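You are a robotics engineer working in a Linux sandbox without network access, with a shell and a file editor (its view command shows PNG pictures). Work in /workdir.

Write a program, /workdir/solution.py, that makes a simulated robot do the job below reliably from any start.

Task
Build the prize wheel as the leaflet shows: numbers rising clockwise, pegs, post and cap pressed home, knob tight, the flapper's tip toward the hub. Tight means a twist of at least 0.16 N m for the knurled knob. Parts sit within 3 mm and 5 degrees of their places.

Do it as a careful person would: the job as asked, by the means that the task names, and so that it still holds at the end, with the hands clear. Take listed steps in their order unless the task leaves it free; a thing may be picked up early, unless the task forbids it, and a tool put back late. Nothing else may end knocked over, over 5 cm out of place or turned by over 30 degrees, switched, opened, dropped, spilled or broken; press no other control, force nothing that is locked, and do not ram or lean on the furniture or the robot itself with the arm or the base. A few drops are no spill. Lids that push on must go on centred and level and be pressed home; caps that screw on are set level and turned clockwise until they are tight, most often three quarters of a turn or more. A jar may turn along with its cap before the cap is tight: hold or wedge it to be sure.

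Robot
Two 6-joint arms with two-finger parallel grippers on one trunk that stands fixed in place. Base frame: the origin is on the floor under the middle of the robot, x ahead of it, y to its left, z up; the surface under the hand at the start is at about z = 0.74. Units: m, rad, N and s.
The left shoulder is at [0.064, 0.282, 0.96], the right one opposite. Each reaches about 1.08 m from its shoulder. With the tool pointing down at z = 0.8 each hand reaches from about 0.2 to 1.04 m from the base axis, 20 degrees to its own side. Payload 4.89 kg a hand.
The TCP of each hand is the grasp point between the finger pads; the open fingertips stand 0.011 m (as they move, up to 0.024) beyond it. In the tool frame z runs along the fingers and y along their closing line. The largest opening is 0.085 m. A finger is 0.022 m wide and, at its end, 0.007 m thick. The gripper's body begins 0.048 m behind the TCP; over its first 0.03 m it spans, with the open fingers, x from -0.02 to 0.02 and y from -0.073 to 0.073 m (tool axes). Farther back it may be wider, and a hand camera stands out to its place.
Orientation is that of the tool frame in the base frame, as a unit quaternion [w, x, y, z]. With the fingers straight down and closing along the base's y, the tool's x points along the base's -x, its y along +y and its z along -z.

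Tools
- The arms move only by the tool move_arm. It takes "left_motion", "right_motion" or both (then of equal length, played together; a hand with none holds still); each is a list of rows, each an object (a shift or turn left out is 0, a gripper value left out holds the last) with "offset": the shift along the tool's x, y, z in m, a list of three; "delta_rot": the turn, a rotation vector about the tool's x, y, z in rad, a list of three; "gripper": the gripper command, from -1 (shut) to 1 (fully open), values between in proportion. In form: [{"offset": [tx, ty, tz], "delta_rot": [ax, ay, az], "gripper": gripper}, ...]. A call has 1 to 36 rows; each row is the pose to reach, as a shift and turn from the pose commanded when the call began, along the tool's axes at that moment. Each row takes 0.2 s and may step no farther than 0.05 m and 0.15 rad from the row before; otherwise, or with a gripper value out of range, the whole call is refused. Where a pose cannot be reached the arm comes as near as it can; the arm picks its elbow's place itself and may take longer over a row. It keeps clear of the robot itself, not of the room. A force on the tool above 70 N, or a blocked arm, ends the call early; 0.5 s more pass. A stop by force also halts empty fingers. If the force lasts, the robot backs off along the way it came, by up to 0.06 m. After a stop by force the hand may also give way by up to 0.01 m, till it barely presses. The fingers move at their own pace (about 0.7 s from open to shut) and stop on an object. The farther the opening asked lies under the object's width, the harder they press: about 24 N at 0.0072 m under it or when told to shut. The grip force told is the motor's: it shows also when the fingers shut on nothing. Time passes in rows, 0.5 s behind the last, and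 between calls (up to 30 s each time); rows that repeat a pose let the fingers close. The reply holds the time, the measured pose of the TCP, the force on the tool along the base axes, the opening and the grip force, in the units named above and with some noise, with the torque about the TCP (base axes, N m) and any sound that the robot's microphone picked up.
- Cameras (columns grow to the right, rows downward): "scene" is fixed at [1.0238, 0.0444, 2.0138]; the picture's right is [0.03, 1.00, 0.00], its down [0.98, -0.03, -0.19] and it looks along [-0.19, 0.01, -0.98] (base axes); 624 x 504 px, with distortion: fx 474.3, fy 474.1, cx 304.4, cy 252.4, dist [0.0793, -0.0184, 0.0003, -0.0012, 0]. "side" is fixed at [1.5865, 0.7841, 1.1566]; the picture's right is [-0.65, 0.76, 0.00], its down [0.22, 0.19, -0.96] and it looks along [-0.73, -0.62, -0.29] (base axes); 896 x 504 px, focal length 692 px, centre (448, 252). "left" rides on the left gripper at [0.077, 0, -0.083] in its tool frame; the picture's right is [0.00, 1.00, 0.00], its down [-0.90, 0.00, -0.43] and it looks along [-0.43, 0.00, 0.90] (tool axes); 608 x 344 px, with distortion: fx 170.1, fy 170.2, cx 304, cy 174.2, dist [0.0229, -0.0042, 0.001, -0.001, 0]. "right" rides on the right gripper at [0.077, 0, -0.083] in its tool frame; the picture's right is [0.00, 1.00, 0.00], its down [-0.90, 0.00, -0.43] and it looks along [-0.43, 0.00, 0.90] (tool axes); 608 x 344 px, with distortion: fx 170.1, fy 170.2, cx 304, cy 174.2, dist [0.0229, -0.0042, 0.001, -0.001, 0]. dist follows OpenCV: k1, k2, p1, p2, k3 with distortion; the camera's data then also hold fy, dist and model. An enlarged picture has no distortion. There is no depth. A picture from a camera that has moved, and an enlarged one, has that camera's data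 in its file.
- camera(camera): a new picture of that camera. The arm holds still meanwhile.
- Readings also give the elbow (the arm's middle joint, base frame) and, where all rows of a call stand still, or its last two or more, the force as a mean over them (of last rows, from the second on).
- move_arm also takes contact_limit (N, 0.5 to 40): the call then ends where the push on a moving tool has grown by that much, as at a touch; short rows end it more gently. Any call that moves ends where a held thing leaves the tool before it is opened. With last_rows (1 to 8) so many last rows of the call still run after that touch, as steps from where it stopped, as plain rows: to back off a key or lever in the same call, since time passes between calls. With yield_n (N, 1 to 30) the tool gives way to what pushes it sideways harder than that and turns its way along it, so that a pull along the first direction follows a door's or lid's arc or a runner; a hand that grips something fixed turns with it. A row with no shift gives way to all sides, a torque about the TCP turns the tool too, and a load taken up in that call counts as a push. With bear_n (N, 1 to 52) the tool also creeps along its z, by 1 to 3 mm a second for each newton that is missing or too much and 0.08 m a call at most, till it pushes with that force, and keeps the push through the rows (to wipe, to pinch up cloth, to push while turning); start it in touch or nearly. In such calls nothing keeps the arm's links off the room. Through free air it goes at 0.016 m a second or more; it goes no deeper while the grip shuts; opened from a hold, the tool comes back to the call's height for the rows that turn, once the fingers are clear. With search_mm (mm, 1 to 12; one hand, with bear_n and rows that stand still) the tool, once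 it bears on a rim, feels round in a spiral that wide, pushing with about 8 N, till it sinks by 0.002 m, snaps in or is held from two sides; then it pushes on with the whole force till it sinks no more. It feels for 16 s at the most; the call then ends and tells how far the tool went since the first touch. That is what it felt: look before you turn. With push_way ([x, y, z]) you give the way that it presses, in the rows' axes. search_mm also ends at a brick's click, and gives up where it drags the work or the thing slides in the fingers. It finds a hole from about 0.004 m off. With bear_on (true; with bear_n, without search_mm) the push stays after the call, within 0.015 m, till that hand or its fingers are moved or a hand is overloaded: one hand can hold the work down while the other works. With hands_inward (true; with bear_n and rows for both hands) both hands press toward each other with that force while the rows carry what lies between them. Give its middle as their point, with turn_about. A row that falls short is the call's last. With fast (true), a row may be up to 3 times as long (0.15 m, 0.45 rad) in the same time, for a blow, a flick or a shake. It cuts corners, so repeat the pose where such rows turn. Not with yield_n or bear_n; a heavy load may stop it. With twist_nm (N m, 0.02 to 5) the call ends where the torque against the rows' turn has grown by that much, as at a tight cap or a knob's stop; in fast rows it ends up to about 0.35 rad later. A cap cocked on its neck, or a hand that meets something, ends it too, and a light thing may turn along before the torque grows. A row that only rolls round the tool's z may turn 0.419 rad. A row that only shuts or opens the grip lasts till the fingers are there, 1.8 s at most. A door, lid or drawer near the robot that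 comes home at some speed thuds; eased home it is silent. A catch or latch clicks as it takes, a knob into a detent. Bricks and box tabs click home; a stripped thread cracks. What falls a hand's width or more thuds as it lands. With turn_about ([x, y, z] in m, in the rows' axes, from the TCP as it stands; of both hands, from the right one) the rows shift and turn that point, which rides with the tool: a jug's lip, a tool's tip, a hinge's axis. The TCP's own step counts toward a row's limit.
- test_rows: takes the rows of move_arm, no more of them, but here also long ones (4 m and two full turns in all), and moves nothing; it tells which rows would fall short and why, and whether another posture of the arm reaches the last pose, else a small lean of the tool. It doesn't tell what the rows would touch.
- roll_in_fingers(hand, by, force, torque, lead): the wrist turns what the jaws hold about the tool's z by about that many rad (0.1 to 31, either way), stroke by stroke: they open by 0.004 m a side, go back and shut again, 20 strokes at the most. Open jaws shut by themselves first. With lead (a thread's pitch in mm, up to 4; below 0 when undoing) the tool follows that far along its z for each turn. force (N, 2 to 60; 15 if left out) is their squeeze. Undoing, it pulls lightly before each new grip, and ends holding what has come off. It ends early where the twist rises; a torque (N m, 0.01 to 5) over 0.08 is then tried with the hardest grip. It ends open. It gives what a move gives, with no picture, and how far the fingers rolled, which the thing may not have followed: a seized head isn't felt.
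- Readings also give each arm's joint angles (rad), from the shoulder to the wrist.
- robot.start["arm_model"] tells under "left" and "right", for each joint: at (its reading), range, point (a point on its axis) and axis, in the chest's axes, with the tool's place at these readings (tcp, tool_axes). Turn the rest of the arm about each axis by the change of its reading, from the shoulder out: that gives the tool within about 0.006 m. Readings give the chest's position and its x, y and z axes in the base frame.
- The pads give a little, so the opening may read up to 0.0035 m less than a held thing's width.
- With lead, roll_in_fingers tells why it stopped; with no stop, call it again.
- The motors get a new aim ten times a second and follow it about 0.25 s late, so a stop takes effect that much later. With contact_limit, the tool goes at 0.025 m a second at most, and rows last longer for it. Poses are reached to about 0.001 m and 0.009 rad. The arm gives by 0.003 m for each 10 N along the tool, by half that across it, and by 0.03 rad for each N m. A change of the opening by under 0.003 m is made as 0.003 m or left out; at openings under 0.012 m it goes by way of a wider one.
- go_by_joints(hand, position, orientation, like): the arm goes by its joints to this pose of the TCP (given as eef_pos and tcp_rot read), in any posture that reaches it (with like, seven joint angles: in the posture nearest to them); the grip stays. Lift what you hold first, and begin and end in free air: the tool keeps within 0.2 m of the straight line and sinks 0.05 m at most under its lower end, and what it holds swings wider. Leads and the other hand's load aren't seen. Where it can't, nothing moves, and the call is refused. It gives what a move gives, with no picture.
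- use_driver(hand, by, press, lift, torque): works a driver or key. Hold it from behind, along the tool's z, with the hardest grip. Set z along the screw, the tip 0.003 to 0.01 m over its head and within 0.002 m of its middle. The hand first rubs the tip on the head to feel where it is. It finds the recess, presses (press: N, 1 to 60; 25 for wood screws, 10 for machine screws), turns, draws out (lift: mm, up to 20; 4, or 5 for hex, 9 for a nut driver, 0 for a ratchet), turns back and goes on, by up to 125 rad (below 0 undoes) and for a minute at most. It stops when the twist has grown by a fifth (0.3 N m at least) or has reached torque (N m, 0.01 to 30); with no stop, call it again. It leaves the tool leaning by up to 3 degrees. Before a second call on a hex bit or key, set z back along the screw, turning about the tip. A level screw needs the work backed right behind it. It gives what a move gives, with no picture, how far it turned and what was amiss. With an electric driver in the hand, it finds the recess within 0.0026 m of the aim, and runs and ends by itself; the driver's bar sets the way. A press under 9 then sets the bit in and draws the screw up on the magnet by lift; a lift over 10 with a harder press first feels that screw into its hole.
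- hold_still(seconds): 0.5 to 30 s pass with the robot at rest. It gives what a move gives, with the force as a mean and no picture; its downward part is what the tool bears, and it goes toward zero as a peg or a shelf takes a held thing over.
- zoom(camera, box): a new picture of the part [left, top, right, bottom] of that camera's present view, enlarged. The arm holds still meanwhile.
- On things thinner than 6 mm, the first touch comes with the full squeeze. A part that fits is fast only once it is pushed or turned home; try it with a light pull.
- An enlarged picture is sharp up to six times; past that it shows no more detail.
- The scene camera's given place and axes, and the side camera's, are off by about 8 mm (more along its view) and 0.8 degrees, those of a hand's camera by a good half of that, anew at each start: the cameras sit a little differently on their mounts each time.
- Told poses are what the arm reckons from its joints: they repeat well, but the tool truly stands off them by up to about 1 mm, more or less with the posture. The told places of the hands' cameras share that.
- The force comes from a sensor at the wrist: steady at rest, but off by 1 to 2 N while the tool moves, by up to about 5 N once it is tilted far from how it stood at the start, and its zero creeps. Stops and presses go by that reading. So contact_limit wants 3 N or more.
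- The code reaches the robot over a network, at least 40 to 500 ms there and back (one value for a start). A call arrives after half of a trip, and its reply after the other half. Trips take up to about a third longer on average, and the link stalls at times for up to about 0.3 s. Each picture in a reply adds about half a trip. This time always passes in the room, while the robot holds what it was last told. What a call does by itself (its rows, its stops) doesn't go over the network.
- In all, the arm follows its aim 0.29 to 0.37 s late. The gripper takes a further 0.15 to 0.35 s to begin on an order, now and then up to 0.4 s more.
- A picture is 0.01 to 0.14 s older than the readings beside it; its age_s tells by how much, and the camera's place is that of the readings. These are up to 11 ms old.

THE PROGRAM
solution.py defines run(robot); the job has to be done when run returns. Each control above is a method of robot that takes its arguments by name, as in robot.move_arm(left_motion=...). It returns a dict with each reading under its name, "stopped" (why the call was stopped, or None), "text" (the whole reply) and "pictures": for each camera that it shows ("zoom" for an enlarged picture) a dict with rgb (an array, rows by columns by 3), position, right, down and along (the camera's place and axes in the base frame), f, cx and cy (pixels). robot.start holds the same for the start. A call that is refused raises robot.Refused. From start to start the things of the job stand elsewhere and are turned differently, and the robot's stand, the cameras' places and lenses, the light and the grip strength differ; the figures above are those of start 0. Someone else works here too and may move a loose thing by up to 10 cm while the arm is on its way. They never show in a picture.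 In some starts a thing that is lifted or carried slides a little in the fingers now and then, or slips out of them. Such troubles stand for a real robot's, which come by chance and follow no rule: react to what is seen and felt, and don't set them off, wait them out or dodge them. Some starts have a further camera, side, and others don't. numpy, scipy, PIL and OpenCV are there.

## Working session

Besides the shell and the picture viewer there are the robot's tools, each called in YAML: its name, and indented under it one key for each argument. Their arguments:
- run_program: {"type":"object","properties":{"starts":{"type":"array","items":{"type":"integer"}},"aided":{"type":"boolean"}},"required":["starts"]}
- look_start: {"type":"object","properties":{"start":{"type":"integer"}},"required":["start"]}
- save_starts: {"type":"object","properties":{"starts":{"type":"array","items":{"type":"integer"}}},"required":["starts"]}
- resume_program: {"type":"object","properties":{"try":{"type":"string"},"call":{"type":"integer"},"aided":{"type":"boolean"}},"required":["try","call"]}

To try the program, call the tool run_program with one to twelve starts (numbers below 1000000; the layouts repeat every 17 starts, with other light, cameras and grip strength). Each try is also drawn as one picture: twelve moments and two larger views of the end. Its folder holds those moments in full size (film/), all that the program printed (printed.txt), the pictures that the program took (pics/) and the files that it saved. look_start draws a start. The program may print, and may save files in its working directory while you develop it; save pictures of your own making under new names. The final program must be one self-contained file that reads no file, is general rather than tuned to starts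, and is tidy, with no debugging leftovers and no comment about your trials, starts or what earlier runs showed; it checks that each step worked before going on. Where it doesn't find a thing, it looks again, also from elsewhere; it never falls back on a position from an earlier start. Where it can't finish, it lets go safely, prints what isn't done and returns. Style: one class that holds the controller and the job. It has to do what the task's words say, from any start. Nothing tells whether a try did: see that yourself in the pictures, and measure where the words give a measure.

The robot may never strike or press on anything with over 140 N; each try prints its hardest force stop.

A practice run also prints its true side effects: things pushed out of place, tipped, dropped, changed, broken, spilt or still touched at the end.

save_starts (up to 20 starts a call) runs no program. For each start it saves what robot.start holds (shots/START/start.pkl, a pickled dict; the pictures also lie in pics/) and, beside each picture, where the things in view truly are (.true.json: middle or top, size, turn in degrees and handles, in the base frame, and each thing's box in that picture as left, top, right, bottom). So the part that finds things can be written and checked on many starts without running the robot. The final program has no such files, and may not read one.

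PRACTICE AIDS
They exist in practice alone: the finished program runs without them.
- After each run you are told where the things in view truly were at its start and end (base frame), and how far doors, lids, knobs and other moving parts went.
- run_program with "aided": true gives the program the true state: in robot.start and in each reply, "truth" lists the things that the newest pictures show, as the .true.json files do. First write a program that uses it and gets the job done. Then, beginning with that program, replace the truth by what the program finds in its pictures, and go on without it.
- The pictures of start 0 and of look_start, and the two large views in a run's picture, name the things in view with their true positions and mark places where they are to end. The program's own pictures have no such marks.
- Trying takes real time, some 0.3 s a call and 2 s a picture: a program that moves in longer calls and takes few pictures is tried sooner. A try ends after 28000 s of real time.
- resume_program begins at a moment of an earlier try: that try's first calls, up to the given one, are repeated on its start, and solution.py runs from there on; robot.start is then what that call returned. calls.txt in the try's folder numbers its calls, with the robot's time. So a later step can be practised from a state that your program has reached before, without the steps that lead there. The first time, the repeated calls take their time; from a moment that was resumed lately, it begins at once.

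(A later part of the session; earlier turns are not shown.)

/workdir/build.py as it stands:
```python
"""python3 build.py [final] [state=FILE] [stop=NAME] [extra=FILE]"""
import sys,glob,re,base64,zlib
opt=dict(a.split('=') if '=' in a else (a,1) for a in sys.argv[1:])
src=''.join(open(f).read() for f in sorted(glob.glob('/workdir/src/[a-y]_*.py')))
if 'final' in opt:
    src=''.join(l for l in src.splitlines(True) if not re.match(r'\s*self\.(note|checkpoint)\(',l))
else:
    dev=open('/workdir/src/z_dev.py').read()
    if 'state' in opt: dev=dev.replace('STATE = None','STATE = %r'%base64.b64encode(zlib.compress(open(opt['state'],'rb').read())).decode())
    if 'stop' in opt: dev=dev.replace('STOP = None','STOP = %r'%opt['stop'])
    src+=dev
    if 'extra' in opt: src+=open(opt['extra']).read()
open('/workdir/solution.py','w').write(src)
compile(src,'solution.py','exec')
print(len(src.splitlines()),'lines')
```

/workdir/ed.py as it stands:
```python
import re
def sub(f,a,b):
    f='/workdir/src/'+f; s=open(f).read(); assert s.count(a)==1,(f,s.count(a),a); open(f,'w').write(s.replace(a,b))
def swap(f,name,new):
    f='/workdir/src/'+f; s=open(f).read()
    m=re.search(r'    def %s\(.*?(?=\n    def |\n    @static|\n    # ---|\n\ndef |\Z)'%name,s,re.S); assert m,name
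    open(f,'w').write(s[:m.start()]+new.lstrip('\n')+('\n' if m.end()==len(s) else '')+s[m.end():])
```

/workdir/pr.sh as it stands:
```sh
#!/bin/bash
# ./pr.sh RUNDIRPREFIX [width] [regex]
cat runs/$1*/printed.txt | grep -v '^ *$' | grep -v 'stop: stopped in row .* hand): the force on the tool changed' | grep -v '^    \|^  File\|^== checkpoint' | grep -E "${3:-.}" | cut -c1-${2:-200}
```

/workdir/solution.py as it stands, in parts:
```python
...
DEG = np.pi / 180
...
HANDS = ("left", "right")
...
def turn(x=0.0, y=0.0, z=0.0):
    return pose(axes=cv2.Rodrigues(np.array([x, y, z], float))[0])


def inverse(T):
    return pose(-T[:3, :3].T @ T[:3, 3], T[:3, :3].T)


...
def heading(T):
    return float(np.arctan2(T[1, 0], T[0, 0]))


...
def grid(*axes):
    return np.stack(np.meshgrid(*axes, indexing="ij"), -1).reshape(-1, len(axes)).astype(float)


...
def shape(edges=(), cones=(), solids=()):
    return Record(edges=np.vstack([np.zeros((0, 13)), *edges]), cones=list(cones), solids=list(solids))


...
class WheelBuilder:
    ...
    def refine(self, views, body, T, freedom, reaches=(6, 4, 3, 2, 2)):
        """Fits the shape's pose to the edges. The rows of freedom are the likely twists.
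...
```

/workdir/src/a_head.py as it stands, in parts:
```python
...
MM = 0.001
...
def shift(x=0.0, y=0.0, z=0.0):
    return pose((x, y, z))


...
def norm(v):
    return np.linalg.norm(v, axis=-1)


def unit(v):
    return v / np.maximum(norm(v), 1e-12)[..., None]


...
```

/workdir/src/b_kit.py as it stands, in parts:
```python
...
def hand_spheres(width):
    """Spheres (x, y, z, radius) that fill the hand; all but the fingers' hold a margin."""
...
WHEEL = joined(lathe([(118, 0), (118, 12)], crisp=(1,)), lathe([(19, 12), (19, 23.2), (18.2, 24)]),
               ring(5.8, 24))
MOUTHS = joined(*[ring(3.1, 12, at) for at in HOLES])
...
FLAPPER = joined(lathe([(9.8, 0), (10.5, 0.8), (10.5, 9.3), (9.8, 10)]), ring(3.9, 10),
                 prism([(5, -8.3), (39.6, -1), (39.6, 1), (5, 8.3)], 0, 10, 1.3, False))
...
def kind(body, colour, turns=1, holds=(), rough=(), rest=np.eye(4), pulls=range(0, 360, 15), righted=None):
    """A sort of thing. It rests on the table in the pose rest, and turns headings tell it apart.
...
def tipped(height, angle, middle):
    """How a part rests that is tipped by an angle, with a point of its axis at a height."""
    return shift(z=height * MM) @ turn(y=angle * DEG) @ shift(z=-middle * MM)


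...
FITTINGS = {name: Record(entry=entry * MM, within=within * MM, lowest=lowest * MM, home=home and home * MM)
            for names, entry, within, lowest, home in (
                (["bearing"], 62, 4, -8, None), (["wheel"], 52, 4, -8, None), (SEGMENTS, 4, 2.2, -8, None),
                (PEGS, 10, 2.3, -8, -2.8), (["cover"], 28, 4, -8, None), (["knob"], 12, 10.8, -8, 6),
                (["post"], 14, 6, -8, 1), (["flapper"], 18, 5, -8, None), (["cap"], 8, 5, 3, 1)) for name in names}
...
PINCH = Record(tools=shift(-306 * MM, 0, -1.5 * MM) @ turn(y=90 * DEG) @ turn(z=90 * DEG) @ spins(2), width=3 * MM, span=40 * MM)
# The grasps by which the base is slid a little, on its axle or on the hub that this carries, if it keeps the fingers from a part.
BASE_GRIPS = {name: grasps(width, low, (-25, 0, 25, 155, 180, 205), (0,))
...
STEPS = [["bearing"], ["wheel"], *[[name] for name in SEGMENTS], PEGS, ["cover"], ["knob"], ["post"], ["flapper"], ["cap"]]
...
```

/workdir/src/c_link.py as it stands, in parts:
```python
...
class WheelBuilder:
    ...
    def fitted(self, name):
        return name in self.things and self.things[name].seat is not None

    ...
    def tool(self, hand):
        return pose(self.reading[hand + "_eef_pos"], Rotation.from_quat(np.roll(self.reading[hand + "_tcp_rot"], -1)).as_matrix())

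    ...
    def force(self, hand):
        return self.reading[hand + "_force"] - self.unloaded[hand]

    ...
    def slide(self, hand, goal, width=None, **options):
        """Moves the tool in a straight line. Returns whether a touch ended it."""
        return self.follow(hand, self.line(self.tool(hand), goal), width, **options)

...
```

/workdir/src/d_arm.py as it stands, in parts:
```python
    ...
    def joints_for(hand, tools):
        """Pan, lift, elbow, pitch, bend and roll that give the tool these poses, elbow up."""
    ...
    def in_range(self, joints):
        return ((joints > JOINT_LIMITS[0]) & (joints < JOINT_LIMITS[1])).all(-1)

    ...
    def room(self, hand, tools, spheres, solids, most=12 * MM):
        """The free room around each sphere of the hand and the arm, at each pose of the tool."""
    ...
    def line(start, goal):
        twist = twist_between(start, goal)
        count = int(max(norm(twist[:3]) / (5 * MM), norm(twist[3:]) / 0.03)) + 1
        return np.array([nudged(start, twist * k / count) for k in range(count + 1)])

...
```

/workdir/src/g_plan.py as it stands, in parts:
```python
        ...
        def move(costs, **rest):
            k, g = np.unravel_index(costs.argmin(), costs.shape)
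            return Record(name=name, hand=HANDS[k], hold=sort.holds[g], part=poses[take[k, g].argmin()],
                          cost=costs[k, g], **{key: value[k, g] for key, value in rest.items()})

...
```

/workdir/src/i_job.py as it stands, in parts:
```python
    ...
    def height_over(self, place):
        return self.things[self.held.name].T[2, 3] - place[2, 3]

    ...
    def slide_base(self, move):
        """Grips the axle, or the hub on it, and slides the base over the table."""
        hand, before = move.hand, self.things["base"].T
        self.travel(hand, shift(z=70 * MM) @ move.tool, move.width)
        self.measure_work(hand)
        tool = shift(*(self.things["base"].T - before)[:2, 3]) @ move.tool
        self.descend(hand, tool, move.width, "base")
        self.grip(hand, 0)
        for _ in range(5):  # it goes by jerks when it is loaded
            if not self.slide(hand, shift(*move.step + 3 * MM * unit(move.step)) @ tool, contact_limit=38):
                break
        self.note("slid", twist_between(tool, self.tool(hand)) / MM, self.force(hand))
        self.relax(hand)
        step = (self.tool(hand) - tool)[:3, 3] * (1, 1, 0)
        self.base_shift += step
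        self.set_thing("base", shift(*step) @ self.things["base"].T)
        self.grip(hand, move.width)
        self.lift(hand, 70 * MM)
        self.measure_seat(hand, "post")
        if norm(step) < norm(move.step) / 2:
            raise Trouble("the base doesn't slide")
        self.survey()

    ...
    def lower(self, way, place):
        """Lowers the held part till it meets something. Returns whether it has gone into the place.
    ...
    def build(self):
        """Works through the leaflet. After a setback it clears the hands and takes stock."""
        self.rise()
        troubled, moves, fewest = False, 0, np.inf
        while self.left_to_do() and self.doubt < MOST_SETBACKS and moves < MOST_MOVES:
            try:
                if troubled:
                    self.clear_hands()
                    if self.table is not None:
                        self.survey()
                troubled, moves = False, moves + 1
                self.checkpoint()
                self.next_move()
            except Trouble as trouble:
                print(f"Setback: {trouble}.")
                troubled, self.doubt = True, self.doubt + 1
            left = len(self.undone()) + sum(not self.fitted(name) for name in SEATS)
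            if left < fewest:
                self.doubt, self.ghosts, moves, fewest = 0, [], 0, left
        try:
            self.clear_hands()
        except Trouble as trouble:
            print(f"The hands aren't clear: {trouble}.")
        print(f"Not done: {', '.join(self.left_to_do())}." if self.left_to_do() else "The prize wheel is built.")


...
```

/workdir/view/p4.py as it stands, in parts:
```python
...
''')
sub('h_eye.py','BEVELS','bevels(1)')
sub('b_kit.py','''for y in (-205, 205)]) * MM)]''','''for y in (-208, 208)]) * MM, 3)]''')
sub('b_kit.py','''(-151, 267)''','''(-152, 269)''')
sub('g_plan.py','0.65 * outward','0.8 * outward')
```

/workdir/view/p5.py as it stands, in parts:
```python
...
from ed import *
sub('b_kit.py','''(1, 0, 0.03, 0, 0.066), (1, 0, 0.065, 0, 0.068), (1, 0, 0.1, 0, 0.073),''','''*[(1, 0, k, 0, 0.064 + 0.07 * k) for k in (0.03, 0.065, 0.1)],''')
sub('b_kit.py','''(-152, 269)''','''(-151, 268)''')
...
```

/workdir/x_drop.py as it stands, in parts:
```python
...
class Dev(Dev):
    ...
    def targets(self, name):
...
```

```bash
cd /workdir && ./pr.sh 056_start242 190 | head -70
```

```text
[346 586s] locate peg 6 0.8892 (767.3 -6.9 5.0 h-104.2 t90.0) v074
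[346 586s] plan base right SHOVE [ 0.02 -0.02] cost 3.9
[348 592s] locate wheel 0.9242 (790.3 -140.1 31.6 h-84.8 t0.0) v075
[350 596s] at grasp [ 0.27  0.87 -0.32  0.31 -1.97  0.41] [0.5 0.5 0.7]
[353 602s] slid [ 10.97 -10.43  -0.42  12.25  12.07   0.41] [-17.1  19.9   0.9]
[359 609s] locate wheel 0.899 (799.3 -151.0 31.4 h-86.9 t0.0) v076
[360 609s] socket base 0.7075 (796.3 -151.8 0.1 h90.3 t0.0) v077 [-3.73 -1.15 -0.06]
[362 614s] work wheel 0.8905 (799.3 -150.9 31.4 h-85.4 t0.0)
[363 614s] locate leaflet 0.9991 (561.9 -119.9 -0.1 h0.3 t61.0) v078
[375 627s] locate peg 6 0.9774 (767.4 -7.0 4.9 h-104.5 t90.0) v079
[377 633s] locate peg 6 0.9622 (767.3 -7.0 4.9 h-104.6 t90.0) v080
[377 633s] plan base right SHOVE [ 0.01 -0.01] cost 3.3
[379 638s] locate wheel 0.901 (799.3 -150.8 31.3 h-86.9 t0.0) v081
[381 642s] at grasp [ 0.32 -0.14  0.28 -3.06  5.53 -4.44] [0.2 0.8 0.1]
[384 647s] slid [ 4.62 -3.84  0.18 12.08 22.57  7.72] [-19.5  16.8   2. ]
[390 654s] locate wheel 0.932 (803.7 -154.9 31.3 h-85.9 t0.0) v082
[391 654s] socket base 0.6604 (802.6 -155.9 0.0 h91.7 t0.0) v083 [-1.37 -0.78 -0.02]
Setback: the base doesn't slide.
[393 658s] work wheel 0.8879 (803.7 -155.1 31.3 h-85.4 t0.0)
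[394 658s] locate leaflet 0.9991 (561.9 -119.9 -0.2 h0.3 t61.0) v084
[406 675s] locate peg 6 0.9264 (767.3 -6.9 4.9 h-104.4 t90.0) v085
[406 675s] plan base right SHOVE [ 0.01 -0.  ] cost 3.5
[408 681s] locate wheel 0.9466 (803.4 -155.0 31.3 h-86.0 t0.0) v086
[410 685s] at grasp [-0.04 -0.2  -0.42 -2.71 -3.55  2.41] [ 0.2 -0.1  0. ]
[413 690s] slid [ 6.56 -0.7  -0.72 -2.45 27.76  7.76] [-27.1   3.9   5.1]
[419 696s] locate wheel 0.9234 (810.2 -156.1 31.4 h-84.3 t0.0) v087
[420 696s] socket base 0 (810.1 -156.3 0.0 h92.3 t0.0) v088 [0. 0. 0.]
Setback: the base doesn't slide.
[422 701s] work wheel 0.8854 (810.1 -156.3 31.4 h-84.3 t0.0)
[423 701s] locate leaflet 0.9981 (561.8 -120.0 -0.2 h0.3 t61.0) v089
[433 701s] plan peg 6 right  tilt 20 w10 cost 4.7 turn 0 [ 0.56 -0.63]
[435 716s] locate peg 6 0.9645 (767.7 -7.1 4.8 h-104.8 t90.0) v090
[437 722s] locate peg 6 0.9429 (767.2 -6.8 4.6 h-104.7 t90.0) v091
[437 722s] plan base right SHOVE [ 0.01 -0.01] cost 3.6
[440 732s] locate wheel 0.9094 (809.6 -156.3 31.4 h-96.6 t0.0) v092
[442 735s] at grasp [-0.2  -0.3  -0.02  0.84 -1.82 -0.44] [0.  0.3 0. ]
[445 741s] slid [ 5.3  -3.8  -1.12 11.62 27.38  4.03] [-21.   16.3   2.7]
[451 747s] locate wheel 0.9311 (815.1 -159.7 31.3 h-96.4 t0.0) v093
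[452 747s] socket base 0.7577 (817.5 -158.8 -0.1 h94.2 t0.0) v094 [-2.16  0.96 -0.09]
Setback: the base doesn't slide.
[455 754s] work wheel 0.9186 (814.8 -160.2 31.2 h-95.5 t0.0)
[456 754s] locate leaflet 0.9988 (561.8 -120.1 -0.2 h0.2 t61.0) v095
[466 754s] plan peg 6 left  tilt -20 w10 cost 5.0 turn 0 [0.62 0.38]
[468 770s] locate peg 6 0.8077 (768.0 -5.6 4.8 h-104.2 t90.0) v096
[470 774s] at grasp [ 0.28 -0.19 -0.37 -2.11 -2.1  -1.6 ] [0.1 0.2 1. ]
[471 775s] grip 0.0101 0.01 [-0.2  0.4  1.5]
[474 782s] laid peg 6 -0.1082
[476 785s] plan peg 6 left  tilt 45 w10 cost 1.6 turn 150 
[479 792s] locate wheel 0.9081 (815.0 -160.0 31.4 h-96.2 t0.0) v097
[481 795s] at grasp [-0.11 -0.19 -0.42  2.37 -1.55  2.19] [ 0.1  1.1 -0.6]
[484 806s] turned [-0.7  1.7 -3.8] [-0.04, -0.06, 0.01]
[487 809s] locate wheel 0.9158 (814.5 -159.8 31.3 h46.5 t0.0) v098
[487 809s] plan peg 6 left  tilt 35 w10 cost 1.2 turn 0 
[491 820s] locate peg 6 0.9691 (624.0 380.3 4.9 h-29.8 t90.0) v099
[493 824s] at grasp [ 0.37  0.61 -0.01 -1.81 -0.29 -3.02] [ 0.  -0.1  0.6]
[494 825s] grip 0.0097 0.01 [0.6 0.  0.4]
[497 831s] locate wheel 0.8889 (814.9 -158.7 31.2 h46.2 t0.0) v100
[499 834s] load peg 6 0.858 (784.8 -53.9 49.5 h-88.7 t1.7) v101 [ 0.98 -0.25  0.73  0.02 -0.1  -7.78]
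[500 836s] down peg 6 2.828 [ 0.9 -1.6  2.2] [ 0.59  0.44 10.79 -1.72  0.16 -2.88]
[501 838s] borne peg 6 0.3736 [ 0.2 -1.6  7.4]
[506 843s] locate wheel 0.844 (815.2 -158.9 31.1 h45.9 t0.0) v102
[507 843s] inspect peg 6 0.8727 (785.2 -55.3 37.5 h45.9 t0.5) v103 [-0.97 -0.85  4.41  5.19  7.12 -0.  ]
real 389 s, 507 calls
```

```bash
cd /workdir && python3 - <<'EOF'
from ed import *
sub('i_job.py','''        for _ in range(5):  # it goes by jerks when it is loaded
            if not self.slide(hand, shift(*move.step + 3 * MM * unit(move.step)) @ tool, contact_limit=38):
                break
''','''        for _ in range(14):  # by short strokes, since the hand lags under the base's friction
            if norm((self.tool(hand) - tool)[:2, 3]) < norm(move.step) and norm(self.force(hand)) < 45:
                self.slide(hand, shift(*5 * MM * unit(move.step)) @ self.tool(hand), contact_limit=38)
''')
EOF
python3 build.py state=runs/050_start242/state0344.pkl "stop=peg 6"
```

```text
2208 lines
```

resume_program:
  try: "050_start242"
  call: 344

```text
start 242: the program ran to its end; ended at 708 s after 77 calls; force stops 0; side effects: none; picture: runs/057_start242/film.png
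truly, at the start (base frame, m): thrust bearing middle [0.838, 0.269, 0.745], turned 108.0 degrees; wooden wheel middle [0.964, -0.426, 0.752], turned -37.0 degrees; red segment middle [0.999, 0.02, 0.746], turned 147.0 degrees; yellow segment middle [0.733, 0.332, 0.746], turned 89.0 degrees; green segment middle [0.987, 0.363, 0.746], turned 11.0 degrees; white segment middle [0.522, 0.197, 0.746], turned 96.0 degrees; blue segment middle [0.538, 0.331, 0.746], turned 1.0 degrees; orange segment middle [0.694, 0.094, 0.746], turned 75.0 degrees; hub cover middle [0.707, -0.469, 0.748], turned 95.0 degrees; red flapper middle [0.604, -0.012, 0.745], turned 180.0 degrees; brass peg middle [0.665, -0.068, 0.745], turned -98.0 degrees; brass peg middle [0.751, -0.353, 0.745], turned -67.0 degrees; brass peg middle [0.914, -0.071, 0.745], turned 105.0 degrees; brass peg middle [0.702, -0.293, 0.745], turned 158.0 degrees; brass peg middle [0.431, -0.411, 0.745], turned 151.0 degrees; brass peg middle [0.83, 0.078, 0.745], turned 52.0 degrees
truly, at the end (base frame, m): wooden wheel middle [0.809, -0.162, 0.784], turned -62.0 degrees; red segment middle [0.882, -0.164, 0.79], turned 89.0 degrees; yellow segment middle [0.844, -0.226, 0.79], turned 28.0 degrees; green segment middle [0.772, -0.224, 0.79], turned -31.0 degrees; white segment middle [0.737, -0.16, 0.79], turned -91.0 degrees; blue segment middle [0.775, -0.099, 0.79], turned -152.0 degrees; orange segment middle [0.847, -0.1, 0.79], turned 148.0 degrees; hub cover middle [0.707, -0.469, 0.748], turned 95.0 degrees; red flapper middle [0.604, -0.012, 0.745], turned 180.0 degrees; brass peg middle [0.812, -0.053, 0.797], turned -148.0 degrees; brass peg middle [0.905, -0.11, 0.796], turned -19.0 degrees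; brass peg middle [0.713, -0.214, 0.797], turned -130.0 degrees; brass peg middle [0.902, -0.219, 0.796], turned 38.0 degrees; brass peg middle [0.806, -0.271, 0.797], turned -144.0 degrees; brass peg middle [0.716, -0.105, 0.797], turned -162.0 degrees; knurled knob middle [0.902, 0.137, 0.749], turned -26.0 degrees
.5 h28.4 t0.0) v083
[412 697s] load peg 6 0.8213 (812.7 -52.0 50.1 h-45.8 t2.6) v084 [  0.93  -0.34   0.07   0.63   0.2  -19.17]
   stop: stopped in row 1 (left hand): the force on the tool changed by as much as was asked; the commanded pose now li
[413 699s] down peg 6 5.161 [ 0.3 -0.1  1.3] [ 0.21  0.52 13.08 -7.59  2.67  2.27]
[414 701s] borne peg 6 1.362 [ 0.2 -0.7  5.6]
[420 707s] locate wheel 0.8881 (810.3 -161.7 31.5 h28.6 t0.0) v085
[421 707s] inspect peg 6 0.8483 (813.1 -52.7 38.3 h28.6 t0.6) v086 [-0.01 -0.39  4.82  7.    8.38  0.  ]
== checkpoint 421 real 199
real 199 s, 421 calls
```

```bash
cd /workdir && ./pr.sh 057_start242 190 | head -50
```

```text
[346 586s] locate peg 6 0.9231 (767.3 -6.9 5.0 h-104.4 t90.0) v074
[346 586s] plan base right SHOVE [ 0.02 -0.02] cost 3.9
[348 592s] locate wheel 0.9151 (790.4 -140.1 31.6 h-84.8 t0.0) v075
[350 596s] at grasp [ 0.57 -0.33  0.18 -6.24  1.03 10.07] [-0.8 -0.3  0.5]
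[359 607s] slid [ 21.27 -21.93  -0.52  11.63  16.02  10.07] [-17.6  17.7   1. ]
[365 614s] locate wheel 0.9267 (809.9 -162.3 31.5 h-86.3 t0.0) v076
[366 614s] socket base 0.7022 (812.5 -162.7 0.0 h93.9 t0.0) v077 [-7.18 -1.1  -0.07]
[368 619s] work wheel 0.8876 (809.7 -162.3 31.5 h-83.4 t0.0)
[369 619s] locate leaflet 0.999 (561.9 -119.9 -0.1 h0.3 t61.0) v078
[379 619s] plan peg 6 left  tilt -20 w10 cost 3.9 turn 0 [0.6  0.29]
[381 634s] locate peg 6 0.8358 (768.3 -5.4 4.8 h-104.2 t90.0) v079
[383 638s] at grasp [-0.26  0.84 -0.25 -0.61 -1.37 -5.13] [ 0.4 -0.1  1. ]
[384 639s] grip 0.0101 0.01 [ 0.  -0.9  0.5]
[387 646s] laid peg 6 -0.2975
[389 650s] plan peg 6 left  tilt 45 w10 cost 1.3 turn 120 
[392 657s] locate wheel 0.8677 (809.7 -162.4 31.4 h-86.3 t0.0) v080
[394 660s] at grasp [ 0.19 -0.08  0.08  2.49 -1.33  2.84] [ 0.3 -0.5  0.1]
[397 670s] turned [ 0.4  2.3 -3.6] [0.04, 0.01, -0.01]
[400 674s] locate wheel 0.9009 (808.9 -162.1 31.4 h28.4 t0.0) v081
[400 674s] plan peg 6 left  tilt 45 w10 cost 0.1 turn 0 
[404 684s] locate peg 6 0.8729 (601.3 291.5 4.8 h-0.4 t90.0) v082
[406 687s] at grasp [ 0.48  0.24 -0.13 -0.45 -1.35  0.13] [ 0.1 -0.2  0.5]
[407 688s] grip 0.0097 0.01 [-0.1 -0.4  0.5]
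[410 694s] locate wheel 0.8896 (810.0 -162.0 31.5 h28.4 t0.0) v083
[412 697s] load peg 6 0.8213 (812.7 -52.0 50.1 h-45.8 t2.6) v084 [  0.93  -0.34   0.07   0.63   0.2  -19.17]
[413 699s] down peg 6 5.161 [ 0.3 -0.1  1.3] [ 0.21  0.52 13.08 -7.59  2.67  2.27]
[414 701s] borne peg 6 1.362 [ 0.2 -0.7  5.6]
[420 707s] locate wheel 0.8881 (810.3 -161.7 31.5 h28.6 t0.0) v085
[421 707s] inspect peg 6 0.8483 (813.1 -52.7 38.3 h28.6 t0.6) v086 [-0.01 -0.39  4.82  7.    8.38  0.  ]
real 199 s, 421 calls
```

```bash
cd /workdir && rm -rf old/src_1350 && cp -r src old/src_1350 && python3 build.py final && (python3 -m pyflakes solution.py 2>&1 | head; python3 -m pylint --version 2>&1 | head -1); awk 'length>130{print FILENAME":"FNR": "length}' solution.py; grep -n "note\|checkpoint\|open(\|pickle\|truth\|start [0-9]" solution.py; python3 - <<'EOF'
import ast,re
src=open('/workdir/solution.py').read(); t=ast.parse(src)
for f in ast.walk(t):
    if isinstance(f,ast.FunctionDef):
        st={n.id for n in ast.walk(f) if isinstance(n,ast.Name) and isinstance(n.ctx,ast.Store)}|{a.arg for a in f.args.args}
        ld={n.id for n in ast.walk(f) if isinstance(n,ast.Name) and isinstance(n.ctx,ast.Load)}
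        u=st-ld-{'_','self'}
        if u: print('unused in',f.name,u)
        if len(re.findall(r'\b'+f.name+r'\b',src))<2: print('unused def',f.name)
for n in t.body:
    if isinstance(n,ast.Assign):
        for x in ast.walk(n.targets[0]):
            if isinstance(x,ast.Name) and len(re.findall(r'\b'+x.id+r'\b',src))<2: print('unused const',x.id)
print([n.name for n in t.body if isinstance(n,ast.ClassDef)])
EOF
grep -n -B2 -A3 '^$' solution.py | grep -c . >/dev/null; awk 'BEGIN{b=0} /^$/{b++; next} {if(b>2) print "blank run before", FNR; b=0}' solution.py
```

```text
2091 lines
python3.13: No module named pyflakes
python3.13: No module named pylint
solution.py:396: 137
solution.py:398: 144
solution.py:399: 131
solution.py:687: 134
solution.py:1167: 138
solution.py:1208: 132
solution.py:1530: 134
solution.py:1856: 137
solution.py:2014: 131
unused def run
unused def __init__
['Trouble', 'WheelBuilder']
blank run before 457
```

```bash
cd /workdir && for n in 396 398 399 687 1167 1208 1530 1856 2014; do sed -n "${n}p" solution.py; done; sed -n 450,460p solution.py
```

```text
    flapper=[kind(FLAPPER, "red", 24, rest=shift(-14 * MM, 5 * MM, 10.5 * MM) @ turn(y=13.8 * DEG) @ turn(x=90 * DEG), pulls=(90, 270))],
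         kind(CAP, "rubber", 24, grasps(18, 1, (0, 180), (25, 35), (-1, 0), pad=0), rest=tipped(9, 139, 8), pulls=(), righted=tipped(9, 90, 8)),
         kind(CAP, "rubber", 1, grasps(18, 1, tilts=(45,), pad=3), rest=tipped(0, 180, 15.7), pulls=(), righted=tipped(9, 90, 8))])
        return self.in_range(self.joints_for(hand, tool)) and self.room(hand, tool[None], hand_spheres(width), solids).min() > -4 * MM
        for length, angle in grid((0.025, 0.045, 0.07, 0.1, 0.14, 0.18), heading(T @ inverse(sort.rest)) + sort.pulls) if options else ():
        return Record(name=movers[0], hand=HANDS[k], tool=tools[g], width=width, step=step, lane=lane, blockers=blockers, cost=cost)
        return self.refine([view], shape([WHEEL.edges, MOUTHS.edges], WHEEL.cones, WHEEL.solids + face.solids), T, spin, (4, 3, 2))[0]
        return self.lower(self.line(self.tool(hand), shift(z=min(fitting.lowest - self.height_over(place), 0)) @ self.tool(hand)), place)
        return [name for name in sum(STEPS, []) if not self.fitted(name) or not (FITTINGS[name].home is None or name in self.home)]
COLOUR_PLANES = np.array([[0.25, 0.25, 0.25], [0.9, -0.9, 0], [0.5, 0.5, -1.0]], np.float32)
TONE_PLANES = np.array([[1 / 3, 1 / 3, 1 / 3], [1, -1, 0], [0, 1, -1]], np.float32)
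DARK, GAMMA, EDGE_FLOOR, PIXEL_SHIFT = 14, 1.5, 0.012, -0.5
CELL, CHART_CORNER, CHART_SIZE, CHART_LEVEL = 2 * MM, np.array([0.1, -0.85]), (600, 850), TABLE + 9 * MM



class Trouble(Exception):
    """A step did not work out."""
```

```bash
cd /workdir && python3 - <<'EOF'
from ed import *
sub('b_kit.py','''    flapper=[kind(FLAPPER, "red", 24, rest=shift(-14 * MM, 5 * MM, 10.5 * MM) @ turn(y=13.8 * DEG) @ turn(x=90 * DEG), pulls=(90, 270))],''',
'''    flapper=[kind(FLAPPER, "red", 24, pulls=(90, 270),
                  rest=shift(-14 * MM, 5 * MM, 10.5 * MM) @ turn(y=13.8 * DEG) @ turn(x=90 * DEG))],''')
sub('b_kit.py','''pad=0), rest=tipped(9, 139, 8), pulls=(), righted=tipped(9, 90, 8)),''','''pad=0), rest=tipped(9, 139, 8), pulls=(),
              righted=tipped(9, 90, 8)),''')
sub('b_kit.py','''pad=3), rest=tipped(0, 180, 15.7), pulls=(), righted=tipped(9, 90, 8))])''','''pad=3), rest=tipped(0, 180, 15.7), pulls=(),
              righted=tipped(9, 90, 8))])''')
sub('b_kit.py','''# The grasps by which the base is slid a little, on its axle or on the hub that this carries, if it keeps the fingers from a part.''',
'''# The grasps on its axle, or on the hub there, by which the base is slid a little if it keeps the fingers from a part.''')
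sub('d_arm.py','''        return self.in_range(self.joints_for(hand, tool)) and self.room(hand, tool[None], hand_spheres(width), solids).min() > -4 * MM''',
'''        room = self.room(hand, tool[None], hand_spheres(width), solids)
        return self.in_range(self.joints_for(hand, tool)) and room.min() > -4 * MM''')
sub('g_plan.py','''        for length, angle in grid((0.025, 0.045, 0.07, 0.1, 0.14, 0.18), heading(T @ inverse(sort.rest)) + sort.pulls) if options else ():
''','''        pulls = grid((0.025, 0.045, 0.07, 0.1, 0.14, 0.18), heading(T @ inverse(sort.rest)) + sort.pulls)
        for length, angle in pulls if options else ():
''')
sub('g_plan.py','''        return Record(name=movers[0], hand=HANDS[k], tool=tools[g], width=width, step=step, lane=lane, blockers=blockers, cost=cost)''',
'''        return Record(name=movers[0], hand=HANDS[k], tool=tools[g], width=width, step=step, lane=lane,
                      blockers=blockers, cost=cost)''')
sub('h_eye.py','''        return self.refine([view], shape([WHEEL.edges, MOUTHS.edges], WHEEL.cones, WHEEL.solids + face.solids), T, spin, (4, 3, 2))[0]''',
'''        disc = shape([WHEEL.edges, MOUTHS.edges], WHEEL.cones, WHEEL.solids + face.solids)
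        return self.refine([view], disc, T, spin, (4, 3, 2))[0]''')
sub('i_job.py','''        return self.lower(self.line(self.tool(hand), shift(z=min(fitting.lowest - self.height_over(place), 0)) @ self.tool(hand)), place)''',
'''        end = shift(z=min(fitting.lowest - self.height_over(place), 0)) @ self.tool(hand)
        return self.lower(self.line(self.tool(hand), end), place)''')
sub('i_job.py','''        return [name for name in sum(STEPS, []) if not self.fitted(name) or not (FITTINGS[name].home is None or name in self.home)]''',
'''        return [name for name in sum(STEPS, [])
                if not self.fitted(name) or not (FITTINGS[name].home is None or name in self.home)]''')
sub('c_link.py','''    """A step did not work out."""

''','''    """A step did not work out."""


SETBACKS = Trouble, LookupError, ValueError  # a step may also count on a thing or a choice that is no longer there

''')
sub('i_job.py','''            except Trouble as trouble:
                print(f"Setback''','''            except SETBACKS as trouble:
                print(f"Setback''')
sub('i_job.py','''        except Trouble as trouble:
            print(f"The hands aren't''','''        except SETBACKS as trouble:
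            print(f"The hands aren't''')
s=open('src/b_kit.py').read().rstrip('\n')+'\n'; open('src/b_kit.py','w').write(s)
EOF
head -5 src/c_link.py; python3 build.py final; awk 'length>130{print FILENAME":"FNR": "length}' solution.py; awk 'BEGIN{b=0} /^$/{b++; next} {if(b>2) print "blank run before", FNR; b=0}' solution.py; sed -n 452,468p solution.py; sed -n '/    def adjust/,/    def vantages/p;/    def slide_base/,/    def goal_for/p;/    def build/,$p' solution.py
```

```text
class Trouble(Exception):
    """A step did not work out."""


2101 lines

COLOUR_PLANES = np.array([[0.25, 0.25, 0.25], [0.9, -0.9, 0], [0.5, 0.5, -1.0]], np.float32)
TONE_PLANES = np.array([[1 / 3, 1 / 3, 1 / 3], [1, -1, 0], [0, 1, -1]], np.float32)
DARK, GAMMA, EDGE_FLOOR, PIXEL_SHIFT = 14, 1.5, 0.012, -0.5
CELL, CHART_CORNER, CHART_SIZE, CHART_LEVEL = 2 * MM, np.array([0.1, -0.85]), (600, 850), TABLE + 9 * MM

class Trouble(Exception):
    """A step did not work out."""


SETBACKS = Trouble, LookupError, ValueError  # a step may also count on a thing or a choice that is no longer there


class WheelBuilder:
    """The controller and the job."""

    def __init__(self, robot):
    def adjust(self, camera, views, found, spread):
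        """Trims a camera so that all its views show the base at one pose. found: where each shows it now."""
        start, trim, amounts = self.things["base"].T, self.trim[camera], np.zeros(12)
        for reach in (30, 6, 4, 3, 2, 2):
            T, fits = nudged(start, (amounts * spread)[:6]), []
            for view, guess in zip(views, found or [T] * len(views)):
                rows, miss, weight = self.edge_rows(view, BASE, guess, 3 if found else reach)
                axes, lever = view.pose[:3, :3], guess[:3, 3] - view.pose[:3, 3]
                by_camera = -np.c_[rows[:, :3] @ axes, (rows[:, 3:] + np.cross(lever, rows[:, :3])) @ axes]
                fits.append((np.c_[rows, by_camera] * spread, miss + rows @ twist_between(T, guess), weight * 0.3))
            rows, miss, weight = map(np.concatenate, zip(*fits))
            amounts += self.robust_step(rows, miss, weight, amounts, reach)
            self.trim[camera], found = trim @ nudged(np.eye(4), (amounts * spread)[6:]), None
            for view in views:
                view.pose = view.told @ self.trim[camera]
        self.set_thing("base", nudged(start, (amounts * spread)[:6]))
        support = np.mean((weight > 0) & (np.abs(miss) < 1.5)) if len(miss) else 0
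        if support < 0.4:
            raise Trouble(f"the {camera} camera doesn't show the base clearly")

    def vantages(self, hand, centre, distance, room):
    def slide_base(self, move):
        """Grips the axle, or the hub on it, and slides the base over the table."""
        hand, before = move.hand, self.things["base"].T
        self.travel(hand, shift(z=70 * MM) @ move.tool, move.width)
        self.measure_work(hand)
        tool = shift(*(self.things["base"].T - before)[:2, 3]) @ move.tool
        self.descend(hand, tool, move.width, "base")
        self.grip(hand, 0)
        for _ in range(14):  # by short strokes, since the hand lags under the base's friction
            if norm((self.tool(hand) - tool)[:2, 3]) < norm(move.step) and norm(self.force(hand)) < 45:
                self.slide(hand, shift(*5 * MM * unit(move.step)) @ self.tool(hand), contact_limit=38)
        self.relax(hand)
        step = (self.tool(hand) - tool)[:3, 3] * (1, 1, 0)
        self.base_shift += step
        self.set_thing("base", shift(*step) @ self.things["base"].T)
        self.grip(hand, move.width)
        self.lift(hand, 70 * MM)
        self.measure_seat(hand, "post")
        if norm(step) < norm(move.step) / 2:
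            raise Trouble("the base doesn't slide")
        self.survey()

    def goal_for(self, place, planned):
    def build(self):
        """Works through the leaflet. After a setback it clears the hands and takes stock."""
        self.rise()
        troubled, moves, fewest = False, 0, np.inf
        while self.left_to_do() and self.doubt < MOST_SETBACKS and moves < MOST_MOVES:
            try:
                if troubled:
                    self.clear_hands()
                    if self.table is not None:
                        self.survey()
                troubled, moves = False, moves + 1
                self.next_move()
            except SETBACKS as trouble:
                print(f"Setback: {trouble}.")
                troubled, self.doubt = True, self.doubt + 1
            left = len(self.undone()) + sum(not self.fitted(name) for name in SEATS)
            if left < fewest:
                self.doubt, self.ghosts, moves, fewest = 0, [], 0, left
        try:
            self.clear_hands()
        except SETBACKS as trouble:
            print(f"The hands aren't clear: {trouble}.")
        print(f"Not done: {', '.join(self.left_to_do())}." if self.left_to_do() else "The prize wheel is built.")


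def run(robot):
    WheelBuilder(robot).build()
```

```bash
cd /workdir && ls && cat build.py && head -5 src/c_link.py && tail -5 src/b_kit.py | cat -A | tail -5 && grep -n -B4 "^class Trouble" solution.py
```

```text
build.py
corr0.pkl
ed.py
mont.py
offl.py
old
pics
pr.sh
rel.pkl
runs
shots
sim.py
solution.py
src
start0
survey
t_find.py
t_load.py
t_nudge.py
t_plan.py
t_reach.py
t_truth.py
t_turn.py
t_wheel.py
t_work.py
truth.pkl
view
x_drop.py
"""python3 build.py [final] [state=FILE] [stop=NAME] [extra=FILE]"""
import sys,glob,re,base64,zlib
opt=dict(a.split('=') if '=' in a else (a,1) for a in sys.argv[1:])
src=''.join(open(f).read() for f in sorted(glob.glob('/workdir/src/[a-y]_*.py')))
if 'final' in opt:
    src=''.join(l for l in src.splitlines(True) if not re.match(r'\s*self\.(note|checkpoint)\(',l))
else:
    dev=open('/workdir/src/z_dev.py').read()
    if 'state' in opt: dev=dev.replace('STATE = None','STATE = %r'%base64.b64encode(zlib.compress(open(opt['state'],'rb').read())).decode())
    if 'stop' in opt: dev=dev.replace('STOP = None','STOP = %r'%opt['stop'])
    src+=dev
    if 'extra' in opt: src+=open(opt['extra']).read()
open('/workdir/solution.py','w').write(src)
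compile(src,'solution.py','exec')
print(len(src.splitlines()),'lines')

class Trouble(Exception):
    """A step did not work out."""


$
COLOUR_PLANES = np.array([[0.25, 0.25, 0.25], [0.9, -0.9, 0], [0.5, 0.5, -1.0]], np.float32)$
TONE_PLANES = np.array([[1 / 3, 1 / 3, 1 / 3], [1, -1, 0], [0, 1, -1]], np.float32)$
DARK, GAMMA, EDGE_FLOOR, PIXEL_SHIFT = 14, 1.5, 0.012, -0.5$
CELL, CHART_CORNER, CHART_SIZE, CHART_LEVEL = 2 * MM, np.array([0.1, -0.85]), (600, 850), TABLE + 9 * MM$
454-TONE_PLANES = np.array([[1 / 3, 1 / 3, 1 / 3], [1, -1, 0], [0, 1, -1]], np.float32)
455-DARK, GAMMA, EDGE_FLOOR, PIXEL_SHIFT = 14, 1.5, 0.012, -0.5
456-CELL, CHART_CORNER, CHART_SIZE, CHART_LEVEL = 2 * MM, np.array([0.1, -0.85]), (600, 850), TABLE + 9 * MM
457-
458:class Trouble(Exception):
```

```bash
cd /workdir && echo "" >> src/b_kit.py && python3 build.py final && grep -n -B4 "^class Trouble" solution.py && python3 -m pyflakes solution.py 2>&1 | head; sed -n 1,200p solution.py
```

```text
2102 lines
455-DARK, GAMMA, EDGE_FLOOR, PIXEL_SHIFT = 14, 1.5, 0.012, -0.5
456-CELL, CHART_CORNER, CHART_SIZE, CHART_LEVEL = 2 * MM, np.array([0.1, -0.85]), (600, 850), TABLE + 9 * MM
457-
458-
459:class Trouble(Exception):
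python3.13: No module named pyflakes
"""Builds the prize wheel of the leaflet with two arms.

The scene camera charts the table, and the hand cameras measure each part and its seat by fitting
known outlines to their pictures. A planner chooses hand, grasp and way. Each part is looked at in
the hand, felt into its seat and checked there before the next step begins.
"""
from types import SimpleNamespace as Record

import cv2
import numpy as np
from scipy.spatial import ConvexHull
from scipy.spatial.transform import Rotation

MM = 0.001
DEG = np.pi / 180
UP = np.array([0.0, 0.0, 1.0])
TABLE = 0.74
HANDS = ("left", "right")


# ---------------------------------------------------------------- rigid poses (4 x 4)

def pose(place=(0, 0, 0), axes=np.eye(3)):
    T = np.eye(4)
    T[:3, :3], T[:3, 3] = axes, place
    return T


def shift(x=0.0, y=0.0, z=0.0):
    return pose((x, y, z))


def turn(x=0.0, y=0.0, z=0.0):
    return pose(axes=cv2.Rodrigues(np.array([x, y, z], float))[0])


def inverse(T):
    return pose(-T[:3, :3].T @ T[:3, 3], T[:3, :3].T)


def carry(T, points):
    return points @ T[:3, :3].T + T[:3, 3]


def rotvec(T):
    return Rotation.from_matrix(T[..., :3, :3]).as_rotvec()


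def nudged(T, twist):
    """T shifted by twist[:3] and turned about its own origin by twist[3:], in outer axes."""
    return pose(T[:3, 3] + twist[:3], turn(*twist[3:])[:3, :3] @ T[:3, :3])


def twist_between(A, B):
    return np.r_[B[:3, 3] - A[:3, 3], rotvec(B @ inverse(A))]


def heading(T):
    return float(np.arctan2(T[1, 0], T[0, 0]))


def wrap(angle, period=2 * np.pi):
    return (angle + period / 2) % period - period / 2


def norm(v):
    return np.linalg.norm(v, axis=-1)


def unit(v):
    return v / np.maximum(norm(v), 1e-12)[..., None]


def polar(radius, angle):
    return np.stack([radius * np.cos(angle), radius * np.sin(angle)], -1)


def spins(count):
    return np.array([turn(z=2 * np.pi * k / count) for k in range(count)])


def grid(*axes):
    return np.stack(np.meshgrid(*axes, indexing="ij"), -1).reshape(-1, len(axes)).astype(float)


def span(reach, step):
    return np.arange(-round(reach / step), round(reach / step) + 1) * step


# ---------------------------------------------------------------- shapes (measures in mm)
# A shape holds edge samples (point, tangent, the normals of the two faces, whether the edge
# shows also where it is no outline), the cones whose outline depends on the view, and convex
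# solids.

def bevels(fineness):
    """Directions to all sides."""
    ways = grid(*[span(fineness, 1)] * 3)
    return unit(ways[np.abs(ways).max(1) == fineness])


def solid(corners, fineness=1):
    """A convex solid as its bounding planes. Those that cut its edges tell the room around it better."""
    normals = np.unique(np.vstack([ConvexHull(corners).equations[:, :3], bevels(fineness)]).round(6), axis=0)
    return Record(corners=corners, normals=normals, offsets=(corners @ normals.T).max(0))


def placed(solids, T):
    return [Record(corners=carry(T, s.corners), normals=s.normals @ T[:3, :3].T,
                   offsets=s.offsets + s.normals @ T[:3, :3].T @ T[:3, 3]) for s in solids]


def shape(edges=(), cones=(), solids=()):
    return Record(edges=np.vstack([np.zeros((0, 13)), *edges]), cones=list(cones), solids=list(solids))


def joined(*shapes):
    return shape([s.edges for s in shapes], [c for s in shapes for c in s.cones],
                 [b for s in shapes for b in s.solids])


def moved(body, T):
    """An upright shape, shifted and turned about the vertical."""
    vectors = [body.edges[:, k:k + 3] @ T[:3, :3].T for k in (3, 6, 9)]
    cones = [np.r_[carry(T, np.r_[c[:2], 0])[:2], c[2:] + (0, T[2, 3], 0, T[2, 3])] for c in body.cones]
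    return shape([np.c_[carry(T, body.edges[:, :3]), *vectors, body.edges[:, 12]]], cones, placed(body.solids, T))


def circle(radius, z, at, below=(0, 1), above=(0, 1), crisp=True):
    count = 12 * int(np.clip(2 + radius // 5.3, 2, 14))
    out = np.c_[polar(1, np.arange(count) * 2 * np.pi / count), np.zeros(count)]
    faces = [out * n[0] + UP * n[1] for n in (below, above)]
    return np.c_[(out * radius + [*at, z]) * MM, np.cross(UP, out), *faces, np.full(count, crisp)]


def ring(radius, z, at=(0, 0), face=1):
    """A hole's mouth or a painted line, on a face that looks up or down."""
    return shape([circle(radius, z, at, (0, face), (0, face))])


def lathe(profile, at=(0, 0), crisp=()):
    """A convex body of revolution; the profile lists (radius, z) from the bottom up."""
    profile = np.array(profile, float)
    steps = np.diff(profile, axis=0)
    normals = [(0, -1), *unit(np.c_[steps[:, 1], -steps[:, 0]]), (0, 1)]
    edges = [circle(r, z, at, normals[k], normals[k + 1], k in crisp) for k, (r, z) in enumerate(profile)]
    cones = [np.r_[at, profile[k], profile[k + 1]] * MM for k in range(len(steps)) if steps[k, 1] > 0.9]
    rim = polar(1, np.arange(24) * np.pi / 12)
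    widest = np.flatnonzero(profile[:, 0] == profile[:, 0].max())[-1]
    rings = (profile[widest, 0], profile[0, 1]), profile[widest], profile[-1]
    if profile[0, 0] < profile[widest, 0] - 0.1:
        rings = profile[0], *rings[1:]
    return shape(edges, cones, [solid(np.vstack([np.c_[rim * r + at, np.full(24, z)] for r, z in rings]) * MM)])


def prism(outline, low, high, spacing=2.0, crisp=True):
    """A convex, anticlockwise outline drawn up from low to high."""
    outline = np.array(outline, float)
    edges = []
    for a, b in zip(outline, np.roll(outline, -1, 0)):
        count = int(norm(b - a) / spacing + 0.77) or 1
        points = a + np.outer((np.arange(count) + 0.5) / count, b - a)
        along = np.r_[unit(b - a), 0]
        for z, face, shows in ((low, -UP, False), (high, UP, crisp)):
            rest = np.r_[along, np.cross(along, UP), face, shows]
            edges.append(np.c_[points * MM, np.full(count, z * MM), np.tile(rest, (count, 1))])
    for before, a, b in zip(np.roll(outline, 1, 0), outline, np.roll(outline, -1, 0)):
        faces = [np.cross(np.r_[unit(d), 0], UP) for d in (a - before, b - a)]
        if faces[0] @ faces[1] < 0.9:
            edges += [np.r_[np.r_[a, z] * MM, UP, *faces, 0] for z in np.linspace(low, high, 6)[1:-1]]
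    corners = [np.r_[p, z] for p in outline for z in (low, high)]
    return shape(edges, solids=[solid(np.array(corners) * MM)])


def block(x, y, z, spacing=2.0, crisp=True):
    return prism([(x[0], y[0]), (x[1], y[0]), (x[1], y[1]), (x[0], y[1])], *z, spacing, crisp)


def hidden(solids, points, eye, margin=0.3 * MM):
    """Which points have one of the solids between them and the eye."""
    out = np.zeros(len(points), bool)
    rays = eye - points
    for s in solids:
        beyond = s.normals @ eye > s.offsets - margin
        room = s.offsets - margin - points @ s.normals.T
        near = np.flatnonzero(~(room[:, beyond] < 0).any(1))
        rate = rays[near] @ s.normals.T
        t = room[near] / np.where(np.abs(rate) < 1e-12, 1e-12, rate)
        out[near] |= np.where(rate < 0, t, 0).max(1) < np.where(rate >= 0, t, 1).min(1)
    return out


def gaps(solids, centres, radii, most):
    """The free room between each sphere and the solids, up to most."""
    out = np.full(len(centres), most)
    low, high = ((centres + sign * (radii + most)[:, None]).T.copy() for sign in (-1, 1))
    for s in solids:
        near = np.flatnonzero(low[2] < s.corners[:, 2].max())
        for k in (0, 1):
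            near = near[(low[k, near] < s.corners[:, k].max()) & (high[k, near] > s.corners[:, k].min())]
        out[near] = np.minimum(out[near], (centres[near] @ s.normals.T - s.offsets).max(1) - radii[near])
```

```bash
cd /workdir && cp solution.py old/solution_final_1352.py && rm -rf old/src_1352 && cp -r src old/src_1352 && md5sum solution.py
```

```text
1fec3ff00f2c9665a6a9eb9b15220510  solution.py
```

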